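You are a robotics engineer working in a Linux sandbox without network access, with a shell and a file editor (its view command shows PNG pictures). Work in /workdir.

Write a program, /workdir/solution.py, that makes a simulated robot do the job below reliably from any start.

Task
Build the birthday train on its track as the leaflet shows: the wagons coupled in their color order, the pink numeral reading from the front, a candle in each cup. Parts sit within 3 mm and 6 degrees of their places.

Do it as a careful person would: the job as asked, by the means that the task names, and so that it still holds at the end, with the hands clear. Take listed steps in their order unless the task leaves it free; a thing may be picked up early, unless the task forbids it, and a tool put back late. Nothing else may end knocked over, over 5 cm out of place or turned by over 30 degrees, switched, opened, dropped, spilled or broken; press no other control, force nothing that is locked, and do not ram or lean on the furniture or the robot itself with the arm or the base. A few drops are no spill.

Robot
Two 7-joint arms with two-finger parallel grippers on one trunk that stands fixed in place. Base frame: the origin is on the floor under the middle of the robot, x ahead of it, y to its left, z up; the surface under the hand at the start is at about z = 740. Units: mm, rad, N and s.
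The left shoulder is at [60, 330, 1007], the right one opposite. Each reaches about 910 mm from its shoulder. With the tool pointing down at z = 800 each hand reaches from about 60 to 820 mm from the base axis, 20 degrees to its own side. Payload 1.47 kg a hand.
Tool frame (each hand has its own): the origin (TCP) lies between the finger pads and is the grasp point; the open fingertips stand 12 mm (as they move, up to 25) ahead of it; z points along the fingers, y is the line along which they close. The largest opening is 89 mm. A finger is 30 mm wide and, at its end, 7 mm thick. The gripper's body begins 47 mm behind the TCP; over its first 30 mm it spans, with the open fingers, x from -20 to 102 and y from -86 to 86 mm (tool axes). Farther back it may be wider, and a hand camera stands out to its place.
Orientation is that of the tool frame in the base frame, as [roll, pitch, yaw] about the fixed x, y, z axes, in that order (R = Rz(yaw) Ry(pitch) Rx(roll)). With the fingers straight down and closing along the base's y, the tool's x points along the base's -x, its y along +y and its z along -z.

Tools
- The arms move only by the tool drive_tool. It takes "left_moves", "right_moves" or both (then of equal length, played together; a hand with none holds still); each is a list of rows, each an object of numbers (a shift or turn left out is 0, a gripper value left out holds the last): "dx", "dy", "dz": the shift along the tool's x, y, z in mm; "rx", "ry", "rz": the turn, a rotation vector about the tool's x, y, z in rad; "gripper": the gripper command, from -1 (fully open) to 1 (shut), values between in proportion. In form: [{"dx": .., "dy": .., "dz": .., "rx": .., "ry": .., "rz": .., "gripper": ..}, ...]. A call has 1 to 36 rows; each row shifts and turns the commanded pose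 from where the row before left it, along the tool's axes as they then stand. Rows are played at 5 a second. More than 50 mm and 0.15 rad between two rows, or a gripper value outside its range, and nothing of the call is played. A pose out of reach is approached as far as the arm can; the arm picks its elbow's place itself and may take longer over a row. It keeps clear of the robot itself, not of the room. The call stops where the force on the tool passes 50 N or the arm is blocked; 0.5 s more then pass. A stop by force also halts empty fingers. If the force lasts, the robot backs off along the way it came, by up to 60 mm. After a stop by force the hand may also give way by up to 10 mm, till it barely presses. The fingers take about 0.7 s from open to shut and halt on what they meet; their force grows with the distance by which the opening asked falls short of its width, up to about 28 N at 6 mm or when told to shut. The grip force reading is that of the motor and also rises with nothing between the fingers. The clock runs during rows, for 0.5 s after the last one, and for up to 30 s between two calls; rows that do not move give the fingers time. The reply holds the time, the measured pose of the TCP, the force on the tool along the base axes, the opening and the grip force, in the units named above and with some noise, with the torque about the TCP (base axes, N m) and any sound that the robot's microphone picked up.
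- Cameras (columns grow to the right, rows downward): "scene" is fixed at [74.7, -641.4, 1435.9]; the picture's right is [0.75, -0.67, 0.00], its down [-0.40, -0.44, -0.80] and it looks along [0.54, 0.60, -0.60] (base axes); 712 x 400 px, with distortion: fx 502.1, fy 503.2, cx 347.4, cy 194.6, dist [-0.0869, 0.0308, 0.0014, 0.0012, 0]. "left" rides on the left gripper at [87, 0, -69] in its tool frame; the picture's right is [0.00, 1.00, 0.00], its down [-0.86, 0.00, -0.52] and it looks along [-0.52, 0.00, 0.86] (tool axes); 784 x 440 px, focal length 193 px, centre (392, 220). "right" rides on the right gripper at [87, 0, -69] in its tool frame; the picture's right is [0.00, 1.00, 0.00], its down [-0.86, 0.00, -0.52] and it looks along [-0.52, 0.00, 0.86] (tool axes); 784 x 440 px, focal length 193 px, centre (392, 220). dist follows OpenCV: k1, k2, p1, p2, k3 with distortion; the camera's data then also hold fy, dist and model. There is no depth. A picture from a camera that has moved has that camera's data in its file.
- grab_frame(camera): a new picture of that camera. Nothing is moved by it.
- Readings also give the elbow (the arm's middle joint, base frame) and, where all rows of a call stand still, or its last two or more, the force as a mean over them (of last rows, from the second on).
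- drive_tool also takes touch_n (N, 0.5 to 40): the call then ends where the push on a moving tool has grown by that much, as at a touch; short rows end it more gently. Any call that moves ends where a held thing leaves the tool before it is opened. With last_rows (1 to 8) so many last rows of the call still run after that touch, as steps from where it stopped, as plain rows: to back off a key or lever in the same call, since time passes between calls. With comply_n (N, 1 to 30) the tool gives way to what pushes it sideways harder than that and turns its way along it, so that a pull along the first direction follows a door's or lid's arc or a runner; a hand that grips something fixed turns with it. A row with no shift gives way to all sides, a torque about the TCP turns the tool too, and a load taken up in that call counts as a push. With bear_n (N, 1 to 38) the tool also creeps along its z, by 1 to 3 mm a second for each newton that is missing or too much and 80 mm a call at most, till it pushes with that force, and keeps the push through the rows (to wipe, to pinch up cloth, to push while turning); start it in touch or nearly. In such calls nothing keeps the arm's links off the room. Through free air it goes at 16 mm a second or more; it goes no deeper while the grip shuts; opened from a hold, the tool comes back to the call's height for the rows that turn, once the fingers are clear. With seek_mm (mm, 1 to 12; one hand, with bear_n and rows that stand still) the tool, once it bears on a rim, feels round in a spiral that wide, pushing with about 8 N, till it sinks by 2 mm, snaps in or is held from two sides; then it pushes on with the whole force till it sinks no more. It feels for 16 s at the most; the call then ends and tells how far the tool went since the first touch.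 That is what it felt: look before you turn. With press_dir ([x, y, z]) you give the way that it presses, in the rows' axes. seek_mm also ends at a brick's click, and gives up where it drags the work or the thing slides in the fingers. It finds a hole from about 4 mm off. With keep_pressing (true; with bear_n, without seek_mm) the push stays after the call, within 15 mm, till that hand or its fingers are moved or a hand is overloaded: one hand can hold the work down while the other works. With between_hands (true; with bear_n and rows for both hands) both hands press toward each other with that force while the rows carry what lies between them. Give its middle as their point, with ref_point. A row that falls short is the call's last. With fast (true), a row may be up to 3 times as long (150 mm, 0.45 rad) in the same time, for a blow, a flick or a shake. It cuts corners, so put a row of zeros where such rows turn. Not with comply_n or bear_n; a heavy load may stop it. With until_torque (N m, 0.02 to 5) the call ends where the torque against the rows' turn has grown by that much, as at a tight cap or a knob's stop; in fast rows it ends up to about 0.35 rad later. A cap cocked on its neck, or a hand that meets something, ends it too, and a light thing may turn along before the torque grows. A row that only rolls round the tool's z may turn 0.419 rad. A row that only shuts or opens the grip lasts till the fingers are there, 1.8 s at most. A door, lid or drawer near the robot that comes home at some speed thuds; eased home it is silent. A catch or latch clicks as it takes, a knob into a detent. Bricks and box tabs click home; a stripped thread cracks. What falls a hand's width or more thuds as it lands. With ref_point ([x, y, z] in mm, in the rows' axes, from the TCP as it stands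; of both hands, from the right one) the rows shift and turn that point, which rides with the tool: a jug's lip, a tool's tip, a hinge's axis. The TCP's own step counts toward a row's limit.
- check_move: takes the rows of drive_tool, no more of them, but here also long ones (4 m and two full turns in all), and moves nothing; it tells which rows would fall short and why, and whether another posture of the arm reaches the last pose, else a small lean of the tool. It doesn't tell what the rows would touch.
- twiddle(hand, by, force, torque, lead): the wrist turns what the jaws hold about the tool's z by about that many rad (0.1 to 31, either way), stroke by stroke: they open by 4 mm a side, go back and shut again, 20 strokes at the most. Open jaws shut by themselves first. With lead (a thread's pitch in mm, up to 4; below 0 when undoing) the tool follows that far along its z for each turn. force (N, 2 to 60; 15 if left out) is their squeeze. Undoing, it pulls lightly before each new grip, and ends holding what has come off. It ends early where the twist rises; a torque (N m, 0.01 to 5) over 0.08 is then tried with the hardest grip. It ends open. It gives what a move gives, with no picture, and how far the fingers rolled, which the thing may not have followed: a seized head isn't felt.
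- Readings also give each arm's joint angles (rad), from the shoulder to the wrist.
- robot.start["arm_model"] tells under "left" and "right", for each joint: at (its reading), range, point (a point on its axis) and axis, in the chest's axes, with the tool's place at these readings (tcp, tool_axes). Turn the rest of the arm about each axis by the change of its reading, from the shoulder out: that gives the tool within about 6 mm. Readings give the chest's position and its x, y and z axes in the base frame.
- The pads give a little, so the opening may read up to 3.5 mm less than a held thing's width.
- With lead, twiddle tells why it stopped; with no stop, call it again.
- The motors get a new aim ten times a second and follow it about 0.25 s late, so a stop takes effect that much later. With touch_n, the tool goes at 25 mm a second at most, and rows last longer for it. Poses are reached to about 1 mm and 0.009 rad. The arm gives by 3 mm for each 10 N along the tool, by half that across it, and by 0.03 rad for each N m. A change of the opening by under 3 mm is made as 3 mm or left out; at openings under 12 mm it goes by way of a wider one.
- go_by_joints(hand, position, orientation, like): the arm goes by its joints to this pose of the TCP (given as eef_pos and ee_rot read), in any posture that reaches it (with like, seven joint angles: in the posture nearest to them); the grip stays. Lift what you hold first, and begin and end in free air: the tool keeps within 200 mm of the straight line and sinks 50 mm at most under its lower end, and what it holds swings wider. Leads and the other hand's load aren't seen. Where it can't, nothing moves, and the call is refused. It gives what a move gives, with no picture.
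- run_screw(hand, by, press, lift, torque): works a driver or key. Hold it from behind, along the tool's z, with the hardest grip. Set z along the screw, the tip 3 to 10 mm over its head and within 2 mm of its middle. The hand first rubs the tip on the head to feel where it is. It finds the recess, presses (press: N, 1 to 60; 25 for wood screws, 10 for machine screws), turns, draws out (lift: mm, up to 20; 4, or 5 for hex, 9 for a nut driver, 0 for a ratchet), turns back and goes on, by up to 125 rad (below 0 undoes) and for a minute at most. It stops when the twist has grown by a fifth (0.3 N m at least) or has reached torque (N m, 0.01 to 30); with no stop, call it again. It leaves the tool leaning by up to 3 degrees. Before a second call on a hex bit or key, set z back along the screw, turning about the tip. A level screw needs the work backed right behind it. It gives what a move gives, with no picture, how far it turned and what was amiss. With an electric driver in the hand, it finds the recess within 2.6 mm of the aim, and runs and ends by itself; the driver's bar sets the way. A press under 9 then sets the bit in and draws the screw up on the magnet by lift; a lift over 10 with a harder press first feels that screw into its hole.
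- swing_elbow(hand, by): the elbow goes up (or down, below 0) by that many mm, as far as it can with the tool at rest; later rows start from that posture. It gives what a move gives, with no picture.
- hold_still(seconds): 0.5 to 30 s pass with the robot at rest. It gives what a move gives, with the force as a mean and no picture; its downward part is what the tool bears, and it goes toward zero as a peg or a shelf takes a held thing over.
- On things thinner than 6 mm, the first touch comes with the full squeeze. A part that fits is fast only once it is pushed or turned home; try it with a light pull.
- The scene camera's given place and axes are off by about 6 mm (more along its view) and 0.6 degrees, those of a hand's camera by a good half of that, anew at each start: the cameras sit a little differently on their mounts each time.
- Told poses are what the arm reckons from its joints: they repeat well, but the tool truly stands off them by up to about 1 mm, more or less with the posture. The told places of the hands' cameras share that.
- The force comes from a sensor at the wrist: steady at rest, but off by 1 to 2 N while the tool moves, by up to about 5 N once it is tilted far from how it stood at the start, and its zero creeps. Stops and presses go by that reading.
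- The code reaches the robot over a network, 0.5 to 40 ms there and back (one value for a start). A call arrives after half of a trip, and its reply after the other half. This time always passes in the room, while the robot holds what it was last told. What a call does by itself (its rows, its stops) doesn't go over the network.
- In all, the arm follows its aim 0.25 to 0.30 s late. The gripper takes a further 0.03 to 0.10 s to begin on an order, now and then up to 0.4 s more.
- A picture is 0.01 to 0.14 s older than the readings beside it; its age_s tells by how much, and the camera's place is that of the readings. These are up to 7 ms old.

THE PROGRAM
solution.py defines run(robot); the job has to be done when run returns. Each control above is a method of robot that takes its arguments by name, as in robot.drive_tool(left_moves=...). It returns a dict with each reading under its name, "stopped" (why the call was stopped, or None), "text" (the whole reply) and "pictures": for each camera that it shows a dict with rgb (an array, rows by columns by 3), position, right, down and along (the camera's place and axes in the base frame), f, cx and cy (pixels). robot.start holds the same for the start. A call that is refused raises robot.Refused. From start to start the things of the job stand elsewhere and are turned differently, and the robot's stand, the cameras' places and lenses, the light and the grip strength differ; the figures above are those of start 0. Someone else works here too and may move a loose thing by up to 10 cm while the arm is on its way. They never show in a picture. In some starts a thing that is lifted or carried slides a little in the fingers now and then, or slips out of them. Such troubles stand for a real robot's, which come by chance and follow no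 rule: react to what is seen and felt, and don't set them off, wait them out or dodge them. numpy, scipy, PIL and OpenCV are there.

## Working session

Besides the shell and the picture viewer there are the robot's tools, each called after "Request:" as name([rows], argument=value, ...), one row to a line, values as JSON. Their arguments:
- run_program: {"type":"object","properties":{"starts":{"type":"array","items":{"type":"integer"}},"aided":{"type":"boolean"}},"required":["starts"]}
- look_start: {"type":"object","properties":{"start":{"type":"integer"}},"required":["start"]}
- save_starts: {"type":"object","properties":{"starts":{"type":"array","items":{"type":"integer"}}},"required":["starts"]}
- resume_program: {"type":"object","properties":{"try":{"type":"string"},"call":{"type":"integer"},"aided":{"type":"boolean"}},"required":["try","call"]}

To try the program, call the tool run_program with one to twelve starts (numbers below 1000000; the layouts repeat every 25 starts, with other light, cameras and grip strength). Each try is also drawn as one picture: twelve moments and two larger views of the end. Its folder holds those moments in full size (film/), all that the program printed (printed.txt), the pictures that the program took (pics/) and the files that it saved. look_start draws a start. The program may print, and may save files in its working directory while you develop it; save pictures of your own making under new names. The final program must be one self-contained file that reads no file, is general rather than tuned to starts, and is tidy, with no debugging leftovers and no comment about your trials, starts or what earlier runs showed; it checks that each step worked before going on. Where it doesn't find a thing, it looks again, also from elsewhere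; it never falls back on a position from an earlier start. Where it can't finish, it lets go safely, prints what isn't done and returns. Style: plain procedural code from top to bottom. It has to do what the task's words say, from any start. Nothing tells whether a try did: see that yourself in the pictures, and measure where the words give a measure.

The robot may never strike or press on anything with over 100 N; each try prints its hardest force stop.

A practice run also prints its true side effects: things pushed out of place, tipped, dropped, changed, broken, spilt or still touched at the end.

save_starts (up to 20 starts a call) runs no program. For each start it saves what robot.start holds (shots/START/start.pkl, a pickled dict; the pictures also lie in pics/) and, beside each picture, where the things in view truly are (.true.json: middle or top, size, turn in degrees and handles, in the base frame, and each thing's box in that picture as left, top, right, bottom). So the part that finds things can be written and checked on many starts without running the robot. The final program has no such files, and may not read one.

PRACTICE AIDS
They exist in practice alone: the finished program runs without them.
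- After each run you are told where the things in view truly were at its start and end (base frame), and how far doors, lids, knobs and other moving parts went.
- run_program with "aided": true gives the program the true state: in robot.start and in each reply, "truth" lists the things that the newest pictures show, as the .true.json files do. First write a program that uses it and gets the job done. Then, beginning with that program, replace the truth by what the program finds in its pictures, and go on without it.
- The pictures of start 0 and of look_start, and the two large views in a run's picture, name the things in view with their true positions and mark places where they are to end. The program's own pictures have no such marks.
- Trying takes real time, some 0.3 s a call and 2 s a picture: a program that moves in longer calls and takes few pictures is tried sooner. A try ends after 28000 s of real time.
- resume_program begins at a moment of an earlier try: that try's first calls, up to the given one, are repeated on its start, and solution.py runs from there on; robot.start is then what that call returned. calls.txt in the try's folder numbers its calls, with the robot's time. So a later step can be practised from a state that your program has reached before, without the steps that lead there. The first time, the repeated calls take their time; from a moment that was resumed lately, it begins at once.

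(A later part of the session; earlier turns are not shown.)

```bash
cd /workdir && ls && wc -l src/*.py && cat dev.py && cat src/a_shapes.py
```

```text
__pycache__
cals.pkl
close.pkl
cur.py
dev.py
f1.py
fit1.py
fit2.py
fit3.py
fit4.py
fit5.py
fit6.py
geo.py
grip_cam.pkl
grip_eef.pkl
lib0.py
lib1.py
pics
runs
shots
solution.py
src
start0
t_plan.py
t_survey.py
view
vt.py
  228 src/a_shapes.py
   75 src/b_camera.py
  159 src/c_fit.py
  113 src/d_search.py
  114 src/e_room.py
  165 src/f_motion.py
  138 src/g_plan.py
  137 src/h_find.py
  166 src/i_handle.py
  141 src/j_task.py
 1436 total
import sys, pickle, glob, time, importlib.util, os
def build(out='/workdir/cur.py'):
    open(out,'w').write(''.join(open(f).read() for f in sorted(glob.glob('/workdir/src/*.py'))))
build()
from cur import *
import cur
from vt import tile
def tool_of(p):
    st=p['state']; h=p['hand']; r,pi,y=np.degrees(st[h+'_ee_rot']); return frame(*st[h+'_eef_pos'],y,pi,r)
NAME={'train track':'track','engine boiler':'boiler','smoke stack':'stack','engine cab':'cab','purple wagon':'purple','blue wagon':'blue','orange wagon':'orange','number four':'numeral','candle cup':'cup','birthday candle':'candle'}
def truth_poses(T):
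    out=[]
    for t in T:
        k=NAME.get(t['name'])
        if k is None: continue
        dx={'track':-165,'purple':1.2,'blue':1.2,'orange':1.2,'boiler':2.5}.get(k,0)
        out.append((k,frame(*t['centre'][:2],746 if k=='candle' else 740,t['yaw'])@frame(dx)))
    c=np.array([P[:3,3] for k,P in out if k=='candle']); d=c[-1]-c[0]
    if len(c)==4: out.append(('rack',frame(*c.mean(0)[:2],740,np.degrees(np.arctan2(d[1],d[0])))))
    return out
STARTS=(0,2,5,8,9,11,13,15,16,19,22,23)
XS=pickle.load(open('/workdir/grip_cam.pkl','rb'))[1]
def mount_of(s,h):
    x=XS[s,h]; M=CAMERA_MOUNT.copy(); M[:3,3]+=x[:3]; M[:3,:3]=M[:3,:3]@Rotation.from_rotvec(x[3:]/100).as_matrix(); return M
def survey_of(s):
    D=pickle.load(open(f'/workdir/runs/012_start{s}/log.pkl','rb'))
    return [make_view(p,tool_of(p),mount_of(s,p['hand']),88.8) for p in D['survey']],truth_poses(D['truth']),D
def img(v): return np.clip(v['rgb'][:,:,::-1],0,255).astype(np.uint8)
"""Builds the birthday train on its track, step by step as the leaflet shows.

Every part has a shape model. The hand cameras find the parts by colour and
outline, a planner picks a hand and a grasp (setting a part down in between
where one grasp won't do), and each part is lowered by touch and looked at again.
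Lengths are in mm, poses are 4 x 4 matrices in the base frame.
"""
import functools
import itertools

import cv2
import numpy as np
from scipy.ndimage import gaussian_filter1d
from scipy.spatial.transform import Rotation

TABLE = 740.0
HANDS = {'left': 1, 'right': -1}


class Setback(Exception):
    """A step didn't go as planned; look again and try anew."""


# ---------------------------------------------------------------- poses

def frame(x=0.0, y=0.0, z=0.0, yaw=0.0, pitch=0.0, roll=0.0):
    """A pose from a position and angles in degrees."""
    a, b, c = np.radians([yaw, pitch, roll])
    ca, sa, cb, sb, cc, sc = np.cos(a), np.sin(a), np.cos(b), np.sin(b), np.cos(c), np.sin(c)
    return np.array([[ca * cb, ca * sb * sc - sa * cc, ca * sb * cc + sa * sc, x],
                     [sa * cb, sa * sb * sc + ca * cc, sa * sb * cc - ca * sc, y],
                     [-sb, cb * sc, cb * cc, z],
                     [0, 0, 0, 1]])


def carry(pose, points):
    return np.asarray(points, float) @ pose[:3, :3].T + pose[:3, 3]


def inverse(pose):
    return np.linalg.inv(pose)


def shifted(pose, shift):
    return frame(*shift) @ pose


def turned(pose, rotation_vector, pivot):
    turn = np.eye(4)
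    turn[:3, :3] = Rotation.from_rotvec(rotation_vector).as_matrix()
    turn[:3, 3] = pivot - turn[:3, :3] @ pivot
    return turn @ pose


def turn_between(a, b):
    """The rotation vector, in base axes, that turns pose a into pose b."""
    return Rotation.from_matrix(b[:3, :3] @ a[:3, :3].T).as_rotvec()


def length(vectors):
    return np.linalg.norm(vectors, axis=-1)


def unit(vectors):
    return vectors / np.maximum(length(vectors), 1e-9)[..., None]


# ---------------------------------------------------------------- shapes
# A shape is a list of convex pieces. A piece is a colour and two rings of points.
# A part's origin is the middle of its foot, and its x points to the train's rear.

def rectangle(x0, x1, width, z, y=0.0):
    return np.array([[x0, y - width / 2, z], [x1, y - width / 2, z],
                     [x1, y + width / 2, z], [x0, y + width / 2, z]], float)


def circle(x, diameter, z, corners=24):
    angles = np.arange(corners) * 2 * np.pi / corners
    radius = diameter / 2 * (1 + 3.3 / corners ** 2)
    return np.stack([x + radius * np.cos(angles), radius * np.sin(angles), np.full(corners, z)], 1)


def box(colour, x0, x1, width, z0, z1, y=0.0):
    return colour, rectangle(x0, x1, width, z0, y), rectangle(x0, x1, width, z1, y)


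def cone(colour, x, d0, d1, z0, z1):
    return colour, circle(x, d0, z0), circle(x, d1, z1)


def barrel(colour, x0, x1, diameter, z):
    return (colour, *(circle(0, diameter, x)[:, [2, 0, 1]] + [0, 0, z] for x in (x0, x1)))


def wheels(xs, z):
    return [('black', *(circle(0, 24, side * y, 16)[:, [1, 2, 0]] + [x, 0, z] for y in (20.5, 26.5)))
            for x in xs for side in (-1, 1)]


def prism(colour, outline, axis, lo, hi):
    return (colour, *(np.insert(np.array(outline, float), axis, end, axis=1) for end in (lo, hi)))


def face_plane(corners, inside):
    middle = corners.mean(0)
    normal = unit(np.cross(corners - middle, np.roll(corners, -1, 0) - middle).sum(0))
    normal *= np.sign(normal @ (middle - inside))
    return np.append(normal, normal @ middle)


def shape(pieces, rounded=(), rims=()):
    """Faces and edges of the pieces. Rounded pieces get no edges; rims are the mouths of holes."""
    planes, edges, up = [], [], np.array([0.0, 0.0, 1.0])
    for index, (colour, low, high) in enumerate([*pieces, *rounded]):
        inside, count = np.vstack([low, high]).mean(0), len(low)
        ends = [face_plane(low, inside), face_plane(high, inside)]
        sides = [face_plane(np.array([low[i - 1], low[i], high[i], high[i - 1]]), inside) for i in range(count)]
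        planes.append(np.array(ends + sides))
        for i in range(count if index < len(pieces) else 0):
            for a, b, face, other in ((low[i - 1], low[i], ends[0], sides[i]),
                                      (high[i - 1], high[i], ends[1], sides[i]),
                                      (low[i - 1], high[i - 1], sides[i - 1], sides[i])):
                edges.append((a, b, face[:3], other[:3], face[:3] @ other[:3] < 0.8, index, colour))
    for rim in (rim + 0.15 * up for rim in rims):
        edges += [(rim[i - 1], rim[i], up, up, True, -1, pieces[0][0]) for i in range(len(rim))]
    model = dict(zip(('a', 'b', 'face', 'other', 'sharp', 'piece', 'colour'), map(np.array, zip(*edges))))
    model['solids'] = [(colour, np.vstack([low, high])) for colour, low, high in [*pieces, *rounded]]
    model['planes'] = np.vstack(planes)
    model['first'] = np.cumsum([0] + [len(p) for p in planes[:-1]])
    model['points'] = np.vstack([points for _, points in model['solids']])
    model['middle'] = (model['points'].min(0) + model['points'].max(0)) / 2
    model['radius'] = length(model['points'] - model['middle']).max()
    return model


def wagon(colour, holes):
    return shape([box(colour, -40, 40, 40, 10.5, 30), cone('gold', -51, 17.5, 17.5, 18, 21.6),
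                  cone('gold', 51, 6, 6, 14.6, 27.2), *wheels((-24, 24), 12)],
                 [box('gold', 40, 57.5, 12, 12, 14.6)], [*holes, circle(-51, 8, 21.6)])


CUP_HOLES = [circle(-22, 19, 30), circle(22, 19, 30)]
SHAPES = {
    'track': shape([box('red', -52, 52, 40, 22, 42), box('wood', -65, 395, 36.4, 0, 16),
                    box('wood', -65, 395, 11, 0, 16, 34.5), box('wood', -65, 395, 11, 0, 16, -34.5),
                    cone('gold', 63, 6, 6, 27, 39.5), *wheels((-36, -8, 34), 24)],
                   [box('wood', -65, 395, 58, 0, 12), box('red', 26.5, 37.5, 11, 42, 56),
                    box('gold', 52, 69.5, 12, 24.5, 27), box('black', -64, -52, 34, 17, 28)],
                   [rectangle(-45.6, 5.4, 23.1, 42)]),
    'rack': shape([box('wood', -100, 100, 40, 0, 23)]),
    'boiler': shape([barrel('teal', -28, 28, 32, 25), box('teal', -26, 24, 22, 0, 17),
                     cone('teal', -16, 17, 17, 35, 43), cone('teal', -16, 7, 7, 43, 53)],
                    [cone('gold', 11, 11.5, 9, 39, 50), barrel('gold', -33, -28, 9, 25)]),
    'cab': shape([box('yellow', -17.7, 17.7, 35.4, 0, 42.4), box('red', -20, 20, 40, 43, 46)]),
    'stack': shape([cone('black', 0, 15.5, 15.5, 0, 12), cone('black', 0, 15.5, 25, 12, 22),
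                    cone('black', 0, 25, 25, 22, 31.3)]),
    'purple': wagon('purple', [rectangle(-20.5, 20.5, 17, 30)]),
    'blue': wagon('blue', CUP_HOLES),
    'orange': wagon('orange', CUP_HOLES),
    'numeral': shape([box('pink', -20, 20, 15.4, 0, 11.8), box('pink', 3, 12.8, 11.7, 11.8, 64),
                      box('pink', -20, 20, 11.7, 23, 32),
                      prism('pink', [(-20, 32), (-10.5, 32), (3, 50.5), (3, 64)], 1, -5.85, 5.85)]),
    'cup': shape([cone('gold', 0, 22, 22, 10.8, 20), cone('gold', 0, 17.4, 17.4, 0, 10.8)], rims=[circle(0, 15, 20)]),
    'candle': shape([cone('white', 0, 12, 12, 0, 64)], [cone('white', 0, 12, 3, 64, 71)]),
}


# The ways a part can come to rest on the table, as (pitch, roll); the first is upright.
ON_SIDE = [(0, 0), (0, 90), (0, -90), (0, 180)]
RESTS = {'track': [(0, 0)], 'rack': [(0, 0)], 'boiler': [(0, 0), (0, 98), (0, -98), (90, 0)],
         'cab': [(0, 0), (87, 0), (180, 0)], 'stack': [(0, 0), (80, 0), (180, 0)],
         'cup': [(0, 0), (82, 0), (180, 0)], 'candle': [(0, 0), (90, 0)],
         'numeral': [(0, 0), (0, 92), (0, -92), (90, 0), (-90, 0)],
         'purple': ON_SIDE, 'blue': ON_SIDE, 'orange': ON_SIDE}
ROUND = ('stack', 'cup', 'candle')
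WAGONS = ('purple', 'blue', 'orange')


def resting(kind, rest, yaw, x=0.0, y=0.0, z=TABLE):
    """The pose of a part that rests at height z with its first piece over (x, y)."""
    pose = frame(0, 0, 0, yaw, *rest)
    body = carry(pose, SHAPES[kind]['solids'][0][1]).mean(0)
    return shifted(pose, (x - body[0], y - body[1], z - carry(pose, SHAPES[kind]['points'])[:, 2].min()))


def distinct_yaws(kind, rest, step):
    if rest[0] % 180 == 0 and kind in (*ROUND, 'cab'):
        return [0] if kind in ROUND else range(0, 90, step)
    return range(0, 180 if kind == 'rack' else 360, step)


def look_alikes(kind, pose, step=15):
    """The poses that leave the part looking the same."""
    if kind in ROUND and abs(pose[2, 2]) < 0.97:
        pose = pose @ frame(yaw=np.degrees(np.arctan2(pose[2, 1], pose[2, 0])))
    return [pose @ frame(yaw=yaw) for yaw in range(0, 360, step if kind in ROUND else 90 if kind == 'cab' else 360)]


def nearest_alike(kind, pose, other):
    return max(look_alikes(kind, pose, 2), key=lambda alike: (alike[:3, :3] * other[:3, :3]).sum())


def middle_of(kind, pose):
    return carry(pose, SHAPES[kind]['middle'])


def apart(kind, pose, other):
    """The distance in mm and the angle in degrees between two poses of a part."""
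    return (length(middle_of(kind, pose) - middle_of(kind, other)),
            np.degrees(length(turn_between(nearest_alike(kind, pose, other), other))))


def fingertip(gap):
    """How far the fingertips stand ahead of the TCP at this opening."""
    return np.sqrt(55 ** 2 - ((gap - 18) / 2) ** 2) - 30.3


@functools.lru_cache(maxsize=None)
def gripper_shape(gap):
    tip, pad = fingertip(gap), gap / 2
    pieces = [prism('white', [(-49, -90), (-49, -54), (-38, -46.5), (38, -46.5), (49, -54), (49, -90)], 0, -24, 24)]
    for side in (-1, 1):
        link = np.array([(pad + 2, tip - 46), (pad + 7, tip - 36), (pad + 17, tip - 38), (pad + 42, tip - 62),
                         (pad + 42, tip - 74), (8, -75)]) * [side, 1]
        pieces += [box('black', -15.5, 15.5, 7.4, tip - 42, tip, side * (pad + 3.7)),
                   box('black', -8, 8, 14, tip - 52, tip - 11, side * (pad + 7)),
                   prism('black', link, 0, -14, 14)]
    return shape(pieces)
```

```bash
cd /workdir && cat src/b_camera.py src/c_fit.py
```

```text
# ---------------------------------------------------------------- pictures

CAMERA_MOUNT = frame(86, 0, -70) @ frame(pitch=-31.06) @ frame(yaw=90)
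# Straight stretches of one half of the open gripper's outline, in the tool frame.
GRIPPER_OUTLINE = np.array([
    [14.61, 47.41, 11.16, 14.60, 51.67, 11.16], [15.59, 51.51, 9.52, 15.60, 51.53, -3.55],
    [7.47, 58.51, -1.08, 7.50, 58.56, -22.39], [12.02, 44.48, 10.83, -7.69, 44.49, 10.82],
    [-14.72, 44.60, 6.95, -14.72, 44.59, -22.72], [7.26, 65.81, -34.79, 7.26, 75.67, -44.60],
    [23.87, 34.17, -47.04, 23.87, 38.26, -47.75], [23.87, 38.86, -47.89, 23.87, 42.95, -49.44],
    [23.86, 43.35, -49.66, 23.86, 45.94, -51.41], [23.86, 46.40, -51.74, 23.86, 47.89, -53.85],
    [23.86, 48.02, -54.21, 23.86, 48.60, -56.25], [23.86, 10.28, -46.58, 23.83, 28.05, -46.73]])
TABLE_SAMPLES = np.array(list(itertools.product(range(200, 800, 12), range(-540, 540, 12), [TABLE])))
TABLE_GREY = np.array([104.0, 112.0, 122.0])
# From which hue to which, and the least saturation.
HUES = {'red': (-15, 9, 0.42), 'orange': (10, 32, 0.45), 'wood': (26, 48, 0.17), 'gold': (22, 58, 0.5),
        'yellow': (36, 60, 0.42), 'teal': (160, 202, 0.35), 'blue': (206, 232, 0.38),
        'purple': (242, 285, 0.28), 'pink': (300, 343, 0.24)}


def project(view, points):
    local = (points - view['pose'][:3, 3]) @ view['pose'][:3, :3]
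    return view['centre'] + view['f'] * local[..., :2] / np.maximum(local[..., 2:], 1.0)


def ray_point(view, pixel, z):
    """Where the ray through this pixel comes down to height z."""
    ray = view['pose'][:3, :3] @ np.append((pixel - view['centre']) / view['f'], 1)
    return view['pose'][:3, 3] + ray * (z - view['pose'][2, 3]) / min(ray[2], -1e-3)


def lookup(image, pixels):
    """The image's values at these pixels, zero outside of it."""
    pixels = np.asarray(pixels, np.float32).reshape(len(pixels), -1, 2)
    return cv2.remap(image, pixels, None, cv2.INTER_NEAREST)


def fill(image, pixels, value):
    hull = cv2.convexHull(np.clip(pixels * 16, -1e6, 1e6).astype(np.int32))
    cv2.fillConvexPoly(image, hull, value, shift=4)


def silhouette(view, model, pose, grow, colours=None):
    mask = np.zeros(view['rgb'].shape[:2], np.uint8)
    for colour, points in model['solids']:
        if colours is None or colour in colours:
            fill(mask, project(view, carry(pose, points)), 1)
    return cv2.dilate(mask, np.ones((2 * grow + 1,) * 2, np.uint8))


def sort_colours(rgb):
    hue, saturation, value = cv2.split(cv2.cvtColor(cv2.GaussianBlur(rgb, (0, 0), 0.6), cv2.COLOR_RGB2HSV))
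    masks = {name: ((hue - lo) % 360 < hi - lo) & (saturation > pale) & (value > 16)
             for name, (lo, hi, pale) in HUES.items()}
    masks['gold'] |= masks['wood'] & (cv2.dilate(masks['gold'].astype(np.uint8), None) > 0)
    masks['wood'] &= saturation < 0.66
    masks['black'] = (value < 62) & (saturation * value < 24)
    masks['white'] = (value > 75) & (saturation < 0.17) & ((saturation < 0.07) | (hue < 130))
    masks['table'] = (abs(hue - 212) < 17) & (abs(saturation - 0.19) < 0.09) & (value > 55) & (value < 175)
    return {name: mask.astype(np.uint8) for name, mask in masks.items()}


def make_view(picture, tool, mount, gap):
    """A picture with its camera's pose, balanced on the table's grey and sorted into colours."""
    view = dict(pose=tool @ mount, tool=tool, f=picture['f'], centre=np.array([picture['cx'], picture['cy']]) - 0.5,
                rgb=np.asarray(picture['rgb'], np.float32), gripper=gripper_shape(gap))
    view['open'] = 1 - silhouette(view, view['gripper'], tool, 3)
    view['open'][:3] = view['open'][-3:] = view['open'][:, :3] = view['open'][:, -3:] = 0
    pixels = project(view, TABLE_SAMPLES)
    pixels = pixels[lookup(view['open'], pixels)[:, 0] > 0]
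    if len(pixels) > 20:
        view['rgb'] = view['rgb'] * (TABLE_GREY / np.median(lookup(view['rgb'], pixels)[:, 0], 0)).astype(np.float32)
    view['colours'] = sort_colours(view['rgb'])
    return view


# ---------------------------------------------------------------- fitting a shape to edges

TRIALS = np.random.default_rng(0).standard_normal((3000, 6)) * np.linspace(0, 1.3, 3000)[:, None] ** 0.25


def hidden(model, pose, points, eye, own=None):
    """Which points lie inside or behind the model, as seen from eye; own is each point's own piece."""
    points, eye = carry(inverse(pose), points), carry(inverse(pose), eye)
    slope = (eye - points) @ model['planes'][:, :3].T
    reach = (model['planes'][:, 3] + 0.1 - points @ model['planes'][:, :3].T) / np.where(slope == 0, 1e-9, slope)
    enter = np.maximum.reduceat(np.where(slope < 0, reach, 0), model['first'], axis=1)
    leave = np.minimum.reduceat(np.where(slope >= 0, reach, 1), model['first'], axis=1)
    crossed = leave > np.maximum(enter, 0)
    if own is not None:
        crossed &= own[:, None] != np.arange(crossed.shape[1])
    return crossed.any(1)


def image_normals(view, points, tangents):
    along = project(view, points + 0.1 * tangents) - project(view, points)
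    return unit(along)[:, ::-1] * [-1, 1], length(along) / 0.1


def seen_edges(view, model, pose, others):
    """Points along the model's edges that this view can see, with their outward normals in the picture."""
    eye = view['pose'][:3, 3]
    sight = unit(carry(inverse(pose), eye) - (model['a'] + model['b']) / 2)
    facing, other = (sight * model['face']).sum(1), (sight * model['other']).sum(1)
    border = (facing > 0) != (other > 0)
    shown = border | (model['sharp'] & (facing > 0.12) & (other > 0.12))
    spans = length(model['b'] - model['a']) * shown * np.where(model['colour'] == 'wood', 0.25, 1)
    ends = np.cumsum(spans)
    step = max(2 * length(eye - pose[:3, 3]) / view['f'], ends[-1] / 700)
    marks = np.arange(step / 2, ends[-1], step)
    edge = np.searchsorted(ends, marks)
    runs = (model['b'] - model['a'])[edge]
    points = carry(pose, model['b'][edge] - runs * ((ends[edge] - marks) / spans[edge])[:, None])
    pixels = project(view, points)
    normals, stretch = image_normals(view, points, unit(runs) @ pose[:3, :3].T)
    outward = project(view, points + 0.1 * (model['face'] + model['other'])[edge] @ pose[:3, :3].T) - pixels
    normals *= np.where((normals * outward).sum(1) < 0, -1, 1)[:, None]
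    keep = (abs(pixels - view['centre']) < view['centre'] - 6).all(1) & (stretch > 0.1)
    keep &= ~hidden(model, pose, points, eye, model['piece'][edge])
    for other_model, other_pose in [(view['gripper'], view['tool']), *others]:
        if length(carry(other_pose, other_model['middle']) - eye) - other_model['radius'] < length(points - eye).max():
            keep[keep] = ~hidden(other_model, other_pose, points[keep], eye)
    return points[keep], normals[keep], model['colour'][edge][keep], border[edge][keep]


def edge_profiles(view, pixels, normals, reach):
    """The picture's contrast across each point, every half pixel from -reach to reach."""
    offsets = np.arange(-reach, reach + 0.1, 0.5)
    grid = pixels[:, None] + offsets[:, None] * normals[:, None]
    along = normals[:, None, ::-1] * [-1, 1]
    strips = [cv2.remap(view['rgb'], (grid + side * along).astype(np.float32), None, cv2.INTER_CUBIC,
                        borderMode=cv2.BORDER_REPLICATE) for side in (-0.8, 0, 0.8)]
    return 2 * length(gaussian_filter1d(np.mean(strips, 0), 1.2, axis=1, order=1)), grid


def nearest_peaks(contrast, appeal, radius):
    """The offset of the most likely edge within radius of each profile's middle, and its contrast."""
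    middle = contrast.shape[1] // 2
    offsets = (np.arange(1, 2 * middle) - middle) / 2
    peak = (contrast[:, 1:-1] > contrast[:, :-2]) & (contrast[:, 1:-1] >= contrast[:, 2:]) & (abs(offsets) <= radius)
    merit = peak * appeal[:, 1:-1] * np.exp(-(offsets / radius) ** 2)
    best, rows = merit.argmax(1), np.arange(len(contrast))
    before, at, after = (contrast[rows, best + i] for i in range(3))
    fraction = 0.25 * (before - after) / np.minimum(before - 2 * at + after, -1e-6)
    return offsets[best] + np.clip(fraction, -0.5, 0.5), at * (merit.max(1) > 0)


def pixel_gains(view, points, normals, pivot):
    """How far each point moves along its normal for a shift of the shape, and for a turn about pivot."""
    axes = view['pose'][:3, :3]
    local = (points - view['pose'][:3, 3]) @ axes
    toward = -(normals * local[:, :2]).sum(1) / local[:, 2]
    gain = view['f'] / local[:, 2:] * (np.column_stack([normals, toward]) @ axes.T)
    return np.hstack([gain, np.cross(points - pivot, gain)])


def edge_evidence(views, model, pose, others, pivot, reach):
    """Contrast, colour match, gains and border flags of all seen edge points, or None if few are seen."""
    found = []
    for view in views:
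        points, normals, colours, border = seen_edges(view, model, pose, others)
        if len(points) < 8:
            continue
        contrast, grid = edge_profiles(view, project(view, points), normals, reach)
        match = np.ones_like(contrast)
        for colour in set(colours[border]):
            chosen = border & (colours == colour)
            match[chosen] = lookup(view['colours'][colour], grid[chosen] - 1.5 * normals[chosen, None])
        found.append((contrast, match, pixel_gains(view, points, normals, pivot), border))
    return [np.concatenate(column) for column in zip(*found)] or None


def fit(views, kind, guess, spread, others=(), about=None):
    """The pose that best explains the edges, and the share of the outline that bears it out.

    spread tells how far the guess may be off, in mm along and degrees round the axes
    of the pose 'about' (by default the base axes, at the part's origin).
    """
    model, pose = SHAPES[kind], guess
    about = frame(*guess[:3, 3]) if about is None else about
    pivot = about[:3, 3]
    scale = np.kron(np.eye(2), about[:3, :3]) * np.append(spread[:3], np.radians(spread[3:]))
    state = np.zeros(6)
    for search, radius in ((1.0, 18), (0.25, 6), (0, 2.5), (0, 1.5), (0, 1.5)):
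        evidence = edge_evidence(views, model, pose, others, pivot + scale[:3] @ state, int(radius) + 3)
        if evidence is None:
            return guess, 0.0
        contrast, match, gains, border = evidence
        gains = gains @ scale
        appeal = np.sqrt(np.minimum(contrast, 30) / 30) * (0.4 + 0.6 * match)
        if search:
            steps = TRIALS * search
            index = np.rint(2 * gains @ steps.T + appeal.shape[1] // 2).astype(int).clip(0, appeal.shape[1] - 1)
            merit = np.take_along_axis(gaussian_filter1d(appeal, 0.5 + search, axis=1), index, 1).mean(0)
            state = state + steps[(merit - 0.003 * ((state + steps) ** 2).sum(1)).argmax()]
        else:
            offsets, strength = nearest_peaks(contrast, appeal, radius)
            step = np.zeros(6)
            for _ in range(4):
                misses = offsets - gains @ step
                weights = np.clip((strength - 2) / 12, 0, 1) / (1 + (misses / (0.3 * radius)) ** 2)
                weighted = gains.T * weights
                step = np.linalg.solve(weighted @ gains + np.eye(6), weighted @ offsets - state)
            state = state + step
        pose = shifted(turned(guess, scale[3:] @ state, pivot), scale[:3] @ state)
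    agrees = (strength > 3) & (abs(misses) < 0.9)
    coloured = match[:, match.shape[1] // 2 - 2:match.shape[1] // 2 + 1].max(1) > 0
    return pose, float((agrees * (0.4 + 0.6 * coloured))[border].sum() / max(border.sum(), 12))


def calibrate(pictures):
    """Where the camera truly sits on the hand, from the outline of the open gripper in these pictures."""
    stretches = np.vstack([GRIPPER_OUTLINE, GRIPPER_OUTLINE * [1, -1, 1, 1, -1, 1]])
    runs = np.repeat(stretches[:, 3:] - stretches[:, :3], 8, 0)
    points = np.repeat(stretches[:, :3], 8, 0) + runs * np.resize(np.arange(0.5, 8) / 8, len(runs))[:, None]
    view = dict(pose=CAMERA_MOUNT, f=pictures[0]['f'], centre=np.array([pictures[0]['cx'], pictures[0]['cy']]) - 0.5,
                rgb=np.mean([picture['rgb'] for picture in pictures], 0).astype(np.float32))
    dark = cv2.GaussianBlur(np.minimum(view['rgb'].mean(2), 70), (0, 0), 1.5)
    slopes = np.dstack([cv2.Sobel(dark, -1, 1, 0), cv2.Sobel(dark, -1, 0, 1)])
    shifts = np.array(list(itertools.product(np.arange(-14, 14.1), repeat=3)))
    across = lookup(slopes, project(view, points - shifts[:, None])) * image_normals(view, points, unit(runs))[0]
    state = np.append(shifts[abs(across.sum(2)).mean(1).argmax()], np.zeros(3))
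    stiffness = np.diag([0.0025] * 3 + [1600.0] * 3)
    for radius in (4, 3, 2, 1.5, 1.5, 1.5):
        view['pose'] = shifted(turned(CAMERA_MOUNT, state[3:], CAMERA_MOUNT[:3, 3]), state[:3])
        pixels, normals = project(view, points), image_normals(view, points, unit(runs))[0]
        contrast = edge_profiles(view, pixels, normals, 7)[0]
        offsets, strength = nearest_peaks(contrast, np.sqrt(contrast), radius)
        gains = -pixel_gains(view, points, normals, view['pose'][:3, 3])
        weighted = gains.T * (strength > 6) * (pixels[:, 1] < 435) / (1 + (offsets / (0.25 * radius)) ** 2)
        state += np.linalg.solve(weighted @ gains + stiffness, weighted @ offsets - stiffness @ state)
    mount = shifted(turned(CAMERA_MOUNT, state[3:], CAMERA_MOUNT[:3, 3]), state[:3])
    return mount, float(((strength > 6) & (abs(offsets) < 0.7)).mean())
```

```bash
cd /workdir && cat src/d_search.py src/e_room.py src/f_motion.py
```

```text
# ---------------------------------------------------------------- searching for a part

ALIKE = {'gold': ('gold', 'yellow', 'orange'), 'wood': ('wood', 'gold', 'yellow', 'orange'),
         'yellow': ('yellow', 'gold'), 'orange': ('orange', 'gold', 'red')}


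def unexplained(view, colour, others):
    """Pixels that show neither the gripper nor a known thing's piece of about this colour."""
    mask = view['open'].copy()
    for model, pose in others:
        if (carry(pose, model['middle']) - view['pose'][:3, 3]) @ view['pose'][:3, 2] > 30:
            mask &= 1 - silhouette(view, model, pose, 2, ALIKE.get(colour, (colour,)))
    return mask


def blob_places(views, kind, masks, floor):
    """Table places under the blobs that have about the colour and size of the part's first piece."""
    colour, corners = SHAPES[kind]['solids'][0]
    sides = np.sort(np.ptp(corners, axis=0))
    places = []
    for view, mask in zip(views, masks):
        _, _, stats, centres = cv2.connectedComponentsWithStats(view['colours'][colour] & mask)
        for area, centre in zip(stats[1:, 4], centres[1:]):
            place = ray_point(view, centre, floor + corners[:, 2].mean() * 0.8)
            sight = place - view['pose'][:3, 3]
            size = area * (sight @ view['pose'][:3, 2]) ** 3 / length(sight) / view['f'] ** 2
            if area >= 8 and 0.15 < size / (sides[1] * sides[2]) < 6 and length(sight) < 750:
                places.append((length(sight) / np.sqrt(min(size / (sides[1] * sides[2]), 0.8)), *place))
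    kept = []
    for _, *place in sorted(places):
        if all(length(np.subtract(place, other)) > 14 for other in kept):
            kept.append(np.array(place))
    return kept


def window(view, kind, mask, place):
    """A small copy of the part's colours round a place, with the camera that goes with it."""
    model = SHAPES[kind]
    reach = min(model['radius'], 130) + 24
    cube = place + np.array(list(itertools.product((-reach, reach), (-reach, reach), (-20, 40))))
    pixels = project(view, cube).clip(-60, np.array(mask.shape[::-1]) + 60)
    corner, extent = pixels.min(0), np.maximum(np.ptp(pixels, axis=0), 8)
    zoom = min(1.0, (60 + reach / 2) / extent.max())
    colours = list(dict.fromkeys(colour for colour, _ in model['solids']))
    layers = np.dstack([view['colours'][colour] & mask for colour in colours[:3]] + [mask]).astype(np.float32)
    if zoom < 0.7:
        layers = cv2.blur(layers, (round(1 / zoom),) * 2)
    layers = cv2.warpAffine(layers, np.column_stack([np.eye(2), -corner]) * zoom, tuple((extent * zoom).astype(int) + 1))
    return dict(pose=view['pose'], f=view['f'] * zoom, centre=(view['centre'] - corner) * zoom,
                colours=colours[:3], layers=layers)


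def likeness(patch, kind, pose, slack):
    """How well the shape covers its colours when moved by up to slack mm: (hits, area, best pose)."""
    model, eye, layers = SHAPES[kind], patch['pose'][:3, 3], patch['layers']
    labels = np.zeros(layers.shape[:2], np.uint8)
    solids = [(colour, carry(pose, points)) for colour, points in model['solids'] if colour in patch['colours']]
    for colour, points in sorted(solids, key=lambda solid: (solid[0] != 'wood', -length(solid[1].mean(0) - eye))):
        fill(labels, project(patch, points), 1 + patch['colours'].index(colour))
    halo = (cv2.dilate(labels, np.ones((7, 7), np.uint8)) > 0) & (labels == 0)
    stencil = [(labels == i + 1) - 0.7 * halo * (i == 0 or colour != 'black')
               for i, colour in enumerate(patch['colours'])]
    middle = carry(pose, model['solids'][0][1]).mean(0)
    margin = int(np.clip(slack * patch['f'] / length(middle - eye), 1, 14))
    padded = cv2.copyMakeBorder(layers, margin, margin, margin, margin, cv2.BORDER_CONSTANT)
    hits = cv2.matchTemplate(padded, np.dstack(stencil + [-0.3 * (labels > 0)]).astype(np.float32), cv2.TM_CCORR)
    row, column = np.unravel_index(hits.argmax(), hits.shape)
    seen = (padded[row:row + labels.shape[0], column:column + labels.shape[1], -1] * (labels > 0)).sum()
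    moved = ray_point(patch, project(patch, middle) + [column - margin, row - margin], middle[2])
    whole = max((labels > 0).sum(), 1)
    return (hits.max() + 0.3 * seen) / max(seen, 0.75 * whole), seen / whole, shifted(pose, moved - middle)


def best_pose(views, masks, kind, place, others, floor, rests):
    """The likeliest pose of the part at about this place, and its score."""
    def merit(index):
        ring = place + SHAPES[kind]['solids'][0][1].std(0).max() * TRIALS[-60:, :3] * [1, 1, 0.5]
        return lookup(views[index]['open'], project(views[index], ring)).mean() ** 3 / length(
            place - views[index]['pose'][:3, 3])

    def score(pose, slack):
        trials = [likeness(patch, kind, pose, slack) for patch in patches]
        return np.average([trial[0] for trial in trials], weights=[trial[1] ** 2 + 1e-3 for trial in trials])

    ranked = sorted(range(len(views)), key=merit, reverse=True)
    chosen = [index for index in ranked[:3] if merit(index) > 0.5 * merit(ranked[0])]
    if not chosen:
        return 0.0, None
    patches = [window(views[index], kind, masks[index], place) for index in chosen]
    trials = [likeness(patches[0], kind, resting(kind, rest, yaw, *place[:2], floor), 20)
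              for rest in rests for yaw in distinct_yaws(kind, rest, 15)]
    trials.sort(key=lambda trial: -trial[0] - 0.05 * (trial[2][2, 2] > 0.99))
    results = []
    for _, _, pose in sorted(trials[:8], key=lambda trial: -score(trial[2], 5))[:3]:
        tilt = 0.05 if pose[2, 2] > 0.99 and floor == TABLE else 6
        pose, quality = fit([views[index] for index in chosen], kind, pose,
                            (3, 3, 0.7 + tilt / 6, tilt, tilt, 7), others)
        results.append((0.7 * score(pose, 2) + 0.3 * quality + 0.03 * (tilt < 1), pose))
    return max(results, key=lambda result: result[0])


def search(views, kind, others, allowed, floor=TABLE):
    """All poses, best first, at which these views show a part of this kind, where allowed(place) holds."""
    masks = [unexplained(view, SHAPES[kind]['solids'][0][0], others) for view in views]
    results = [best_pose(views, masks, kind, place, others, floor, RESTS[kind])
               for place in blob_places(views, kind, masks, floor) if allowed(place)]
    found = []
    for score, pose in sorted(results, key=lambda result: -result[0]):
        if score > 0.3 and all(length(middle_of(kind, pose) - middle_of(kind, other)) > 20 for _, other in found):
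            found.append((score, pose))
    return found


# ---------------------------------------------------------------- what stands in the way
# Maps hold heights over the table in cells of 1 mm: rows along x, columns along y.

MAP_SIZE = (1152, 1600)
MAP_CORNER = np.array([0.0, -800.0])


def cells(points):
    index = (np.asarray(points)[..., :2] - MAP_CORNER).astype(int)
    return index[..., 0].clip(0, MAP_SIZE[0] - 1), index[..., 1].clip(0, MAP_SIZE[1] - 1)


def square(size):
    return np.ones((size, size), np.uint8)


def heights_of(things):
    heights = np.zeros(MAP_SIZE, np.uint8)
    solids = [carry(thing['pose'], points) for thing in things for _, points in SHAPES[thing['kind']]['solids']]
    for points in sorted(solids, key=lambda solid: solid[:, 2].max()):
        fill(heights, (points[:, :2] - MAP_CORNER)[:, ::-1], max(1, round(points[:, 2].max() - TABLE)))
    return heights


def bare_table(views):
    """The cells that these views show as bare table top."""
    x, y = np.mgrid[2:MAP_SIZE[0]:4, 2:MAP_SIZE[1]:4] + MAP_CORNER[:, None, None]
    grid = np.dstack([x, y, np.full(x.shape, TABLE)])
    bare = np.zeros(x.shape, np.uint8)
    for view in views:
        near = length(grid - view['pose'][:3, 3]) < 750
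        bare |= lookup(view['colours']['table'] & view['open'], project(view, grid)) & near
    bare = cv2.morphologyEx(cv2.medianBlur(bare, 3), cv2.MORPH_OPEN, square(5))
    _, labels, stats, _ = cv2.connectedComponentsWithStats(bare, connectivity=4)
    largest = (labels == 1 + stats[1:, 4].argmax()) if len(stats) > 1 else bare
    return np.kron(largest, square(4)).astype(np.uint8)


def surroundings(bare, things):
    """Heights for the large areas that aren't the table: the leaning leaflet and all beyond the edges."""
    known = bare | (cv2.dilate(heights_of(things), square(21)) > 0)
    foreign = cv2.morphologyEx(1 - known, cv2.MORPH_OPEN, square(91)) > 0
    rows = np.arange(MAP_SIZE[0])[:, None]
    last_table = np.maximum.accumulate(np.where(foreign, -1, rows), axis=0)
    heights = np.where(last_table < 0, 1, np.minimum(1.8 * (rows - last_table), 255))
    heights[:, (~foreign).sum(0) < 300] = 255
    return heights.astype(np.uint8)


def obstacle_maps(world, leave_out=None):
    """The heights of everything, widened for the fingers, for the hand's body and for the wrist."""
    heights = np.maximum(world['surroundings'], heights_of(known_things(world, leave_out)))
    return {name: cv2.dilate(heights, square(size)) for name, size in (('fingers', 5), ('body', 17), ('wrist', 101))}


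def known_things(world, leave_out=None):
    return [thing for thing in world['things'] if thing['pose'] is not None and thing is not leave_out]


def shapes_of(things):
    return [(SHAPES[thing['kind']], thing['pose']) for thing in things]


def box_points(xs, ys, zs, spacing):
    """Points all over a box's surface."""
    axes = [np.linspace(lo, hi, int(np.ceil(abs(hi - lo) / spacing)) + 1) for lo, hi in (xs, ys, zs)]
    points = np.array(list(itertools.product(*axes)))
    return points[((points == points.min(0)) | (points == points.max(0))).any(1)]


@functools.lru_cache(maxsize=None)
def hand_points(width, opening):
    """Points on the fingers, as they sweep between width and opening, and on the rest of the hand."""
    tip, inner, outer = fingertip(max(width, 18)), width / 2 + 1.5, opening / 2
    fingers = np.vstack([box_points((-15.5, 15.5), (inner, outer + 7.4), (tip - 13, tip), 6.5),
                         box_points((-15.5, 15.5), (inner, outer + 7.4), (tip - 42, tip - 23), 16),
                         box_points((-8, 8), (outer + 14, outer + 14), (tip - 35, tip - 11), 8)])
    links = np.vstack([box_points((-14, 14), (outer + out, outer + out), (tip - back, tip - back), 14)
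                       for out, back in ((17, 38), (29, 50), (42, 62), (42, 76))])
    body = np.vstack([links, links * [1, -1, 1], box_points((-24, 24), (-48, 48), (-79, -47), 16),
                      box_points((-40, 40), (-50, 50), (-130, -90), 25), box_points((54, 102), (-30, 30), (-79, -47), 16)])
    return np.vstack([fingers, fingers * [1, -1, 1]]), body


def posture(shoulder, tools):
    """For the elbow-up arm: its stretch, the wrist's twist and bend, and points along wrist and forearm."""
    along = tools[:, :3, 2]
    hub = wrist = tools[:, :3, 3] - 247 * along
    for _ in range(3):
        arm = wrist - shoulder
        stretch = length(arm)
        fold = np.arccos(np.clip((stretch ** 2 + 351 ** 2 - 298 ** 2) / (2 * 351 * stretch), -1, 1))
        slope = np.arcsin(arm[:, 2] / stretch) - fold - 0.22
        forearm = np.column_stack([unit(arm[:, :2]) * np.cos(slope)[:, None], np.sin(slope)])
        offset = unit(forearm - (forearm * along).sum(1)[:, None] * along)
        wrist = hub - 76 * offset
    twist = -np.arctan2((offset * tools[:, :3, 1]).sum(1), (offset * tools[:, :3, 0]).sum(1))
    bend = np.arccos((forearm * along).sum(1).clip(-1, 1))
    return length(wrist - shoulder), twist, bend, np.stack([hub, hub + 80 * along, wrist, wrist - 90 * forearm], 1)


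def height_over(heights, tools, points):
    points = points @ tools[:, :3, :3].transpose(0, 2, 1) + tools[:, None, :3, 3]
    return (points[..., 2] - heights[cells(points)]).min(1) - TABLE


def clearance(world, maps, hand, tools, width, opening):
    """How far the hand could sink from each of these poses before it meets something."""
    fingers, body = hand_points(round(width), round(opening))
    arm = posture(world['shoulder'][hand], tools)[3]
    return np.min([height_over(maps['fingers'], tools, fingers), height_over(maps['body'], tools, body) - 4,
                   (arm[..., 2] - maps['wrist'][cells(arm)]).min(1) - TABLE - 62], 0)


# ---------------------------------------------------------------- moving the arms

RESTING_JOINTS = [0, -0.5, 0, 2.4, 0, 1.25, 0]


def hand_pose(x, y, z, heading, lean=0.0):
    """The tool pointing down with its camera toward heading, the fingers leaning that way by lean."""
    return frame(x, y, z, heading, -lean, 180)


def raised(pose, height):
    return shifted(pose, (0, 0, height))


def tool_pose(world, hand):
    roll, pitch, yaw = np.degrees(world['state'][hand + '_ee_rot'])
    return frame(*world['state'][hand + '_eef_pos'], yaw, pitch, roll)


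def finger_gap(world, hand):
    return world['state'][hand + '_finger_gap']


def wrist_twist(world, hand):
    model = world['robot'].start['arm_model'][hand]
    return world['state'][hand + '_joint angles'][6] * np.sign(np.dot(model['axis'][6], model['tool_axes'][2]))


def glide(world, hand, start, end, step, turn_step, twist=None):
    """Evenly spaced poses from start to end, turning the way round that the wrist allows."""
    if twist is None:
        twist = wrist_twist(world, hand)
    axis = np.cross(start[:3, 2], end[:3, 2])
    swing = unit(axis) * np.arctan2(length(axis), start[:3, 2] @ end[:3, 2])
    rest = inverse(turned(start, swing, start[:3, 3])) @ end
    spin = np.arctan2(rest[1, 0], rest[0, 0])
    wanted = posture(world['shoulder'][hand], end[None])[1][0] - twist
    if abs(spin) > 0.5 or length(end[:3, 3] - start[:3, 3]) > 150:
        spin += 2 * np.pi * np.round((wanted - spin) / (2 * np.pi))
    shift = end[:3, 3] - start[:3, 3]
    count = int(np.ceil(max(length(shift) / step, np.hypot(spin, length(swing)) / turn_step, 1e-3)))
    return np.array([shifted(turned(start, swing * t, start[:3, 3]), shift * t) @ frame(yaw=np.degrees(spin * t))
                     for t in np.linspace(0, 1, count + 1)])


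def rows_through(poses):
    steps = [inverse(before) @ after for before, after in zip(poses, poses[1:])]
    return [dict(zip(('dx', 'dy', 'dz', 'rx', 'ry', 'rz'), map(float, [*step[:3, 3], *turn_between(np.eye(4), step)])))
            for step in steps]


def play(world, hand, rows, **options):
    """Plays rows, and tells why they were stopped, if they were. Notices when the held part is gone."""
    for first in range(0, len(rows), 36):
        world['state'] = world['robot'].drive_tool(**{hand + '_moves': rows[first:first + 36]}, **options)
        if world['state']['stopped']:
            break
    held = world['held']
    if held and finger_gap(world, hand) < held['width'] - 5:
        world['aim'][hand] = tool_pose(world, hand)
        held['thing'].update(pose=None, last_seen=world['aim'][hand][:3, 3])
        world['held'] = None
        raise Setback('it slipped out of the fingers')
    return world['state']['stopped']


def follow(world, hand, poses):
    """Goes through the poses, the first of which is the present aim, and lets the arm settle."""
    stopped = play(world, hand, rows_through([*poses, poses[-1]]))
    if not stopped and length((tool_pose(world, hand) - poses[-1])[:3, 3]) > 1.8:
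        stopped = play(world, hand, rows_through([poses[-1]] * 3))
    tool = tool_pose(world, hand)
    miss = (tool - poses[-1])[:3, 3]
    trust = 0.25 if length(miss) < 2 and not stopped else 1.0
    world['aim'][hand] = shifted(turned(poses[-1], trust * turn_between(poses[-1], tool), poses[-1][:3, 3]), trust * miss)
    if stopped or length(miss) > 8:
        raise Setback('the arm fell short' + (f' ({stopped})' if stopped else ''))


def move(world, hand, pose, step=20.0):
    follow(world, hand, glide(world, hand, world['aim'][hand], pose, step, 0.1))


def lower(world, hand, depth, step, force):
    """Goes straight down by depth, or until the push reaches force. Tells whether it touched."""
    start = world['aim'][hand]
    poses = glide(world, hand, start, raised(start, -depth), step, 0.1)
    touched = play(world, hand, rows_through(poses), touch_n=force)
    world['aim'][hand] = raised(start, tool_pose(world, hand)[2, 3] - start[2, 3] if touched else -depth)
    return bool(touched)


def set_gap(world, hand, gap):
    play(world, hand, [{'gripper': float(np.clip(1 - gap / 44.4, -1, 1))}])


def travel(world, hand, end):
    """Goes to end over everything in the way, and no higher than needed."""
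    held, start = world['held'], world['aim'][hand]
    maps = obstacle_maps(world, held and held['thing'])
    fine = glide(world, hand, start, end, 8, 0.03)
    gap = finger_gap(world, hand)
    room = clearance(world, maps, hand, fine, gap, gap) - (8 if held else 20)
    if held:
        model = SHAPES[held['thing']['kind']]
        load = carry(held['pose'], box_points(*zip(model['points'].min(0), model['points'].max(0)), 12))
        room = np.minimum(room, height_over(maps['body'], fine, load) - 12)
    needed = fine[:, 2, 3] + np.maximum(-room, 0)
    needed = np.minimum(np.maximum.accumulate(needed), np.maximum.accumulate(needed[::-1])[::-1])
    corners = [*range(0, len(fine) - 1, 4), len(fine) - 1]
    way = [raised(fine[i], needed[max(i - 4, 0):i + 5].max() - fine[i, 2, 3]) for i in corners]
    poses = [start]
    for corner in [way[0], way[0], *way, way[-1], end]:
        poses += list(glide(world, hand, poses[-1], corner, 30 if held else 45, 0.14)[1:])
    follow(world, hand, poses)


def in_reach(world, hand, stops):
    """Whether the robot says that the hand can go through these poses, from where it is now."""
    poses, twist = [world['aim'][hand]], None
    for stop in stops:
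        poses += list(glide(world, hand, poses[-1], stop, 250, 1.0, twist)[1:])
        twist = posture(world['shoulder'][hand], stop[None])[1][0]
    try:
        return 'fall short' not in world['robot'].check_move(**{hand + '_moves': rows_through(poses)})['text']
    except world['robot'].Refused:
        return False


def home(world, hand):
    x, y, _ = world['shoulder'][hand]
    return hand_pose(x + 280, y + 130 * HANDS[hand], TABLE + 260, 25 * HANDS[hand])


def settle_posture(world, hand):
    """Takes the empty hand home by its joints, elbow up and wrist in mid range. Begin in free air."""
    pose = home(world, hand)
    try:
        world['state'] = world['robot'].go_by_joints(
            hand=hand, position=pose[:3, 3].tolist(), like=RESTING_JOINTS,
            orientation=Rotation.from_matrix(pose[:3, :3]).as_euler('xyz').tolist())
    except world['robot'].Refused:
        return False
    world['aim'][hand] = tool_pose(world, hand)
    return True


def park(world, hand):
    if length((world['aim'][hand] - home(world, hand))[:3, 3]) > 10:
        try:
            travel(world, hand, home(world, hand))
        except Setback:
            move(world, hand, raised(world['aim'][hand], max(0, TABLE + 200 - world['aim'][hand][2, 3])))
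        settle_posture(world, hand)


def use_hand(world, hand):
    park(world, 'left' if hand == 'right' else 'right')


def look(world, hand):
    picture = world['robot'].grab_frame(camera=hand)['pictures'][hand]
    return make_view(picture, tool_pose(world, hand), world['mount'][hand], round(finger_gap(world, hand)))
```

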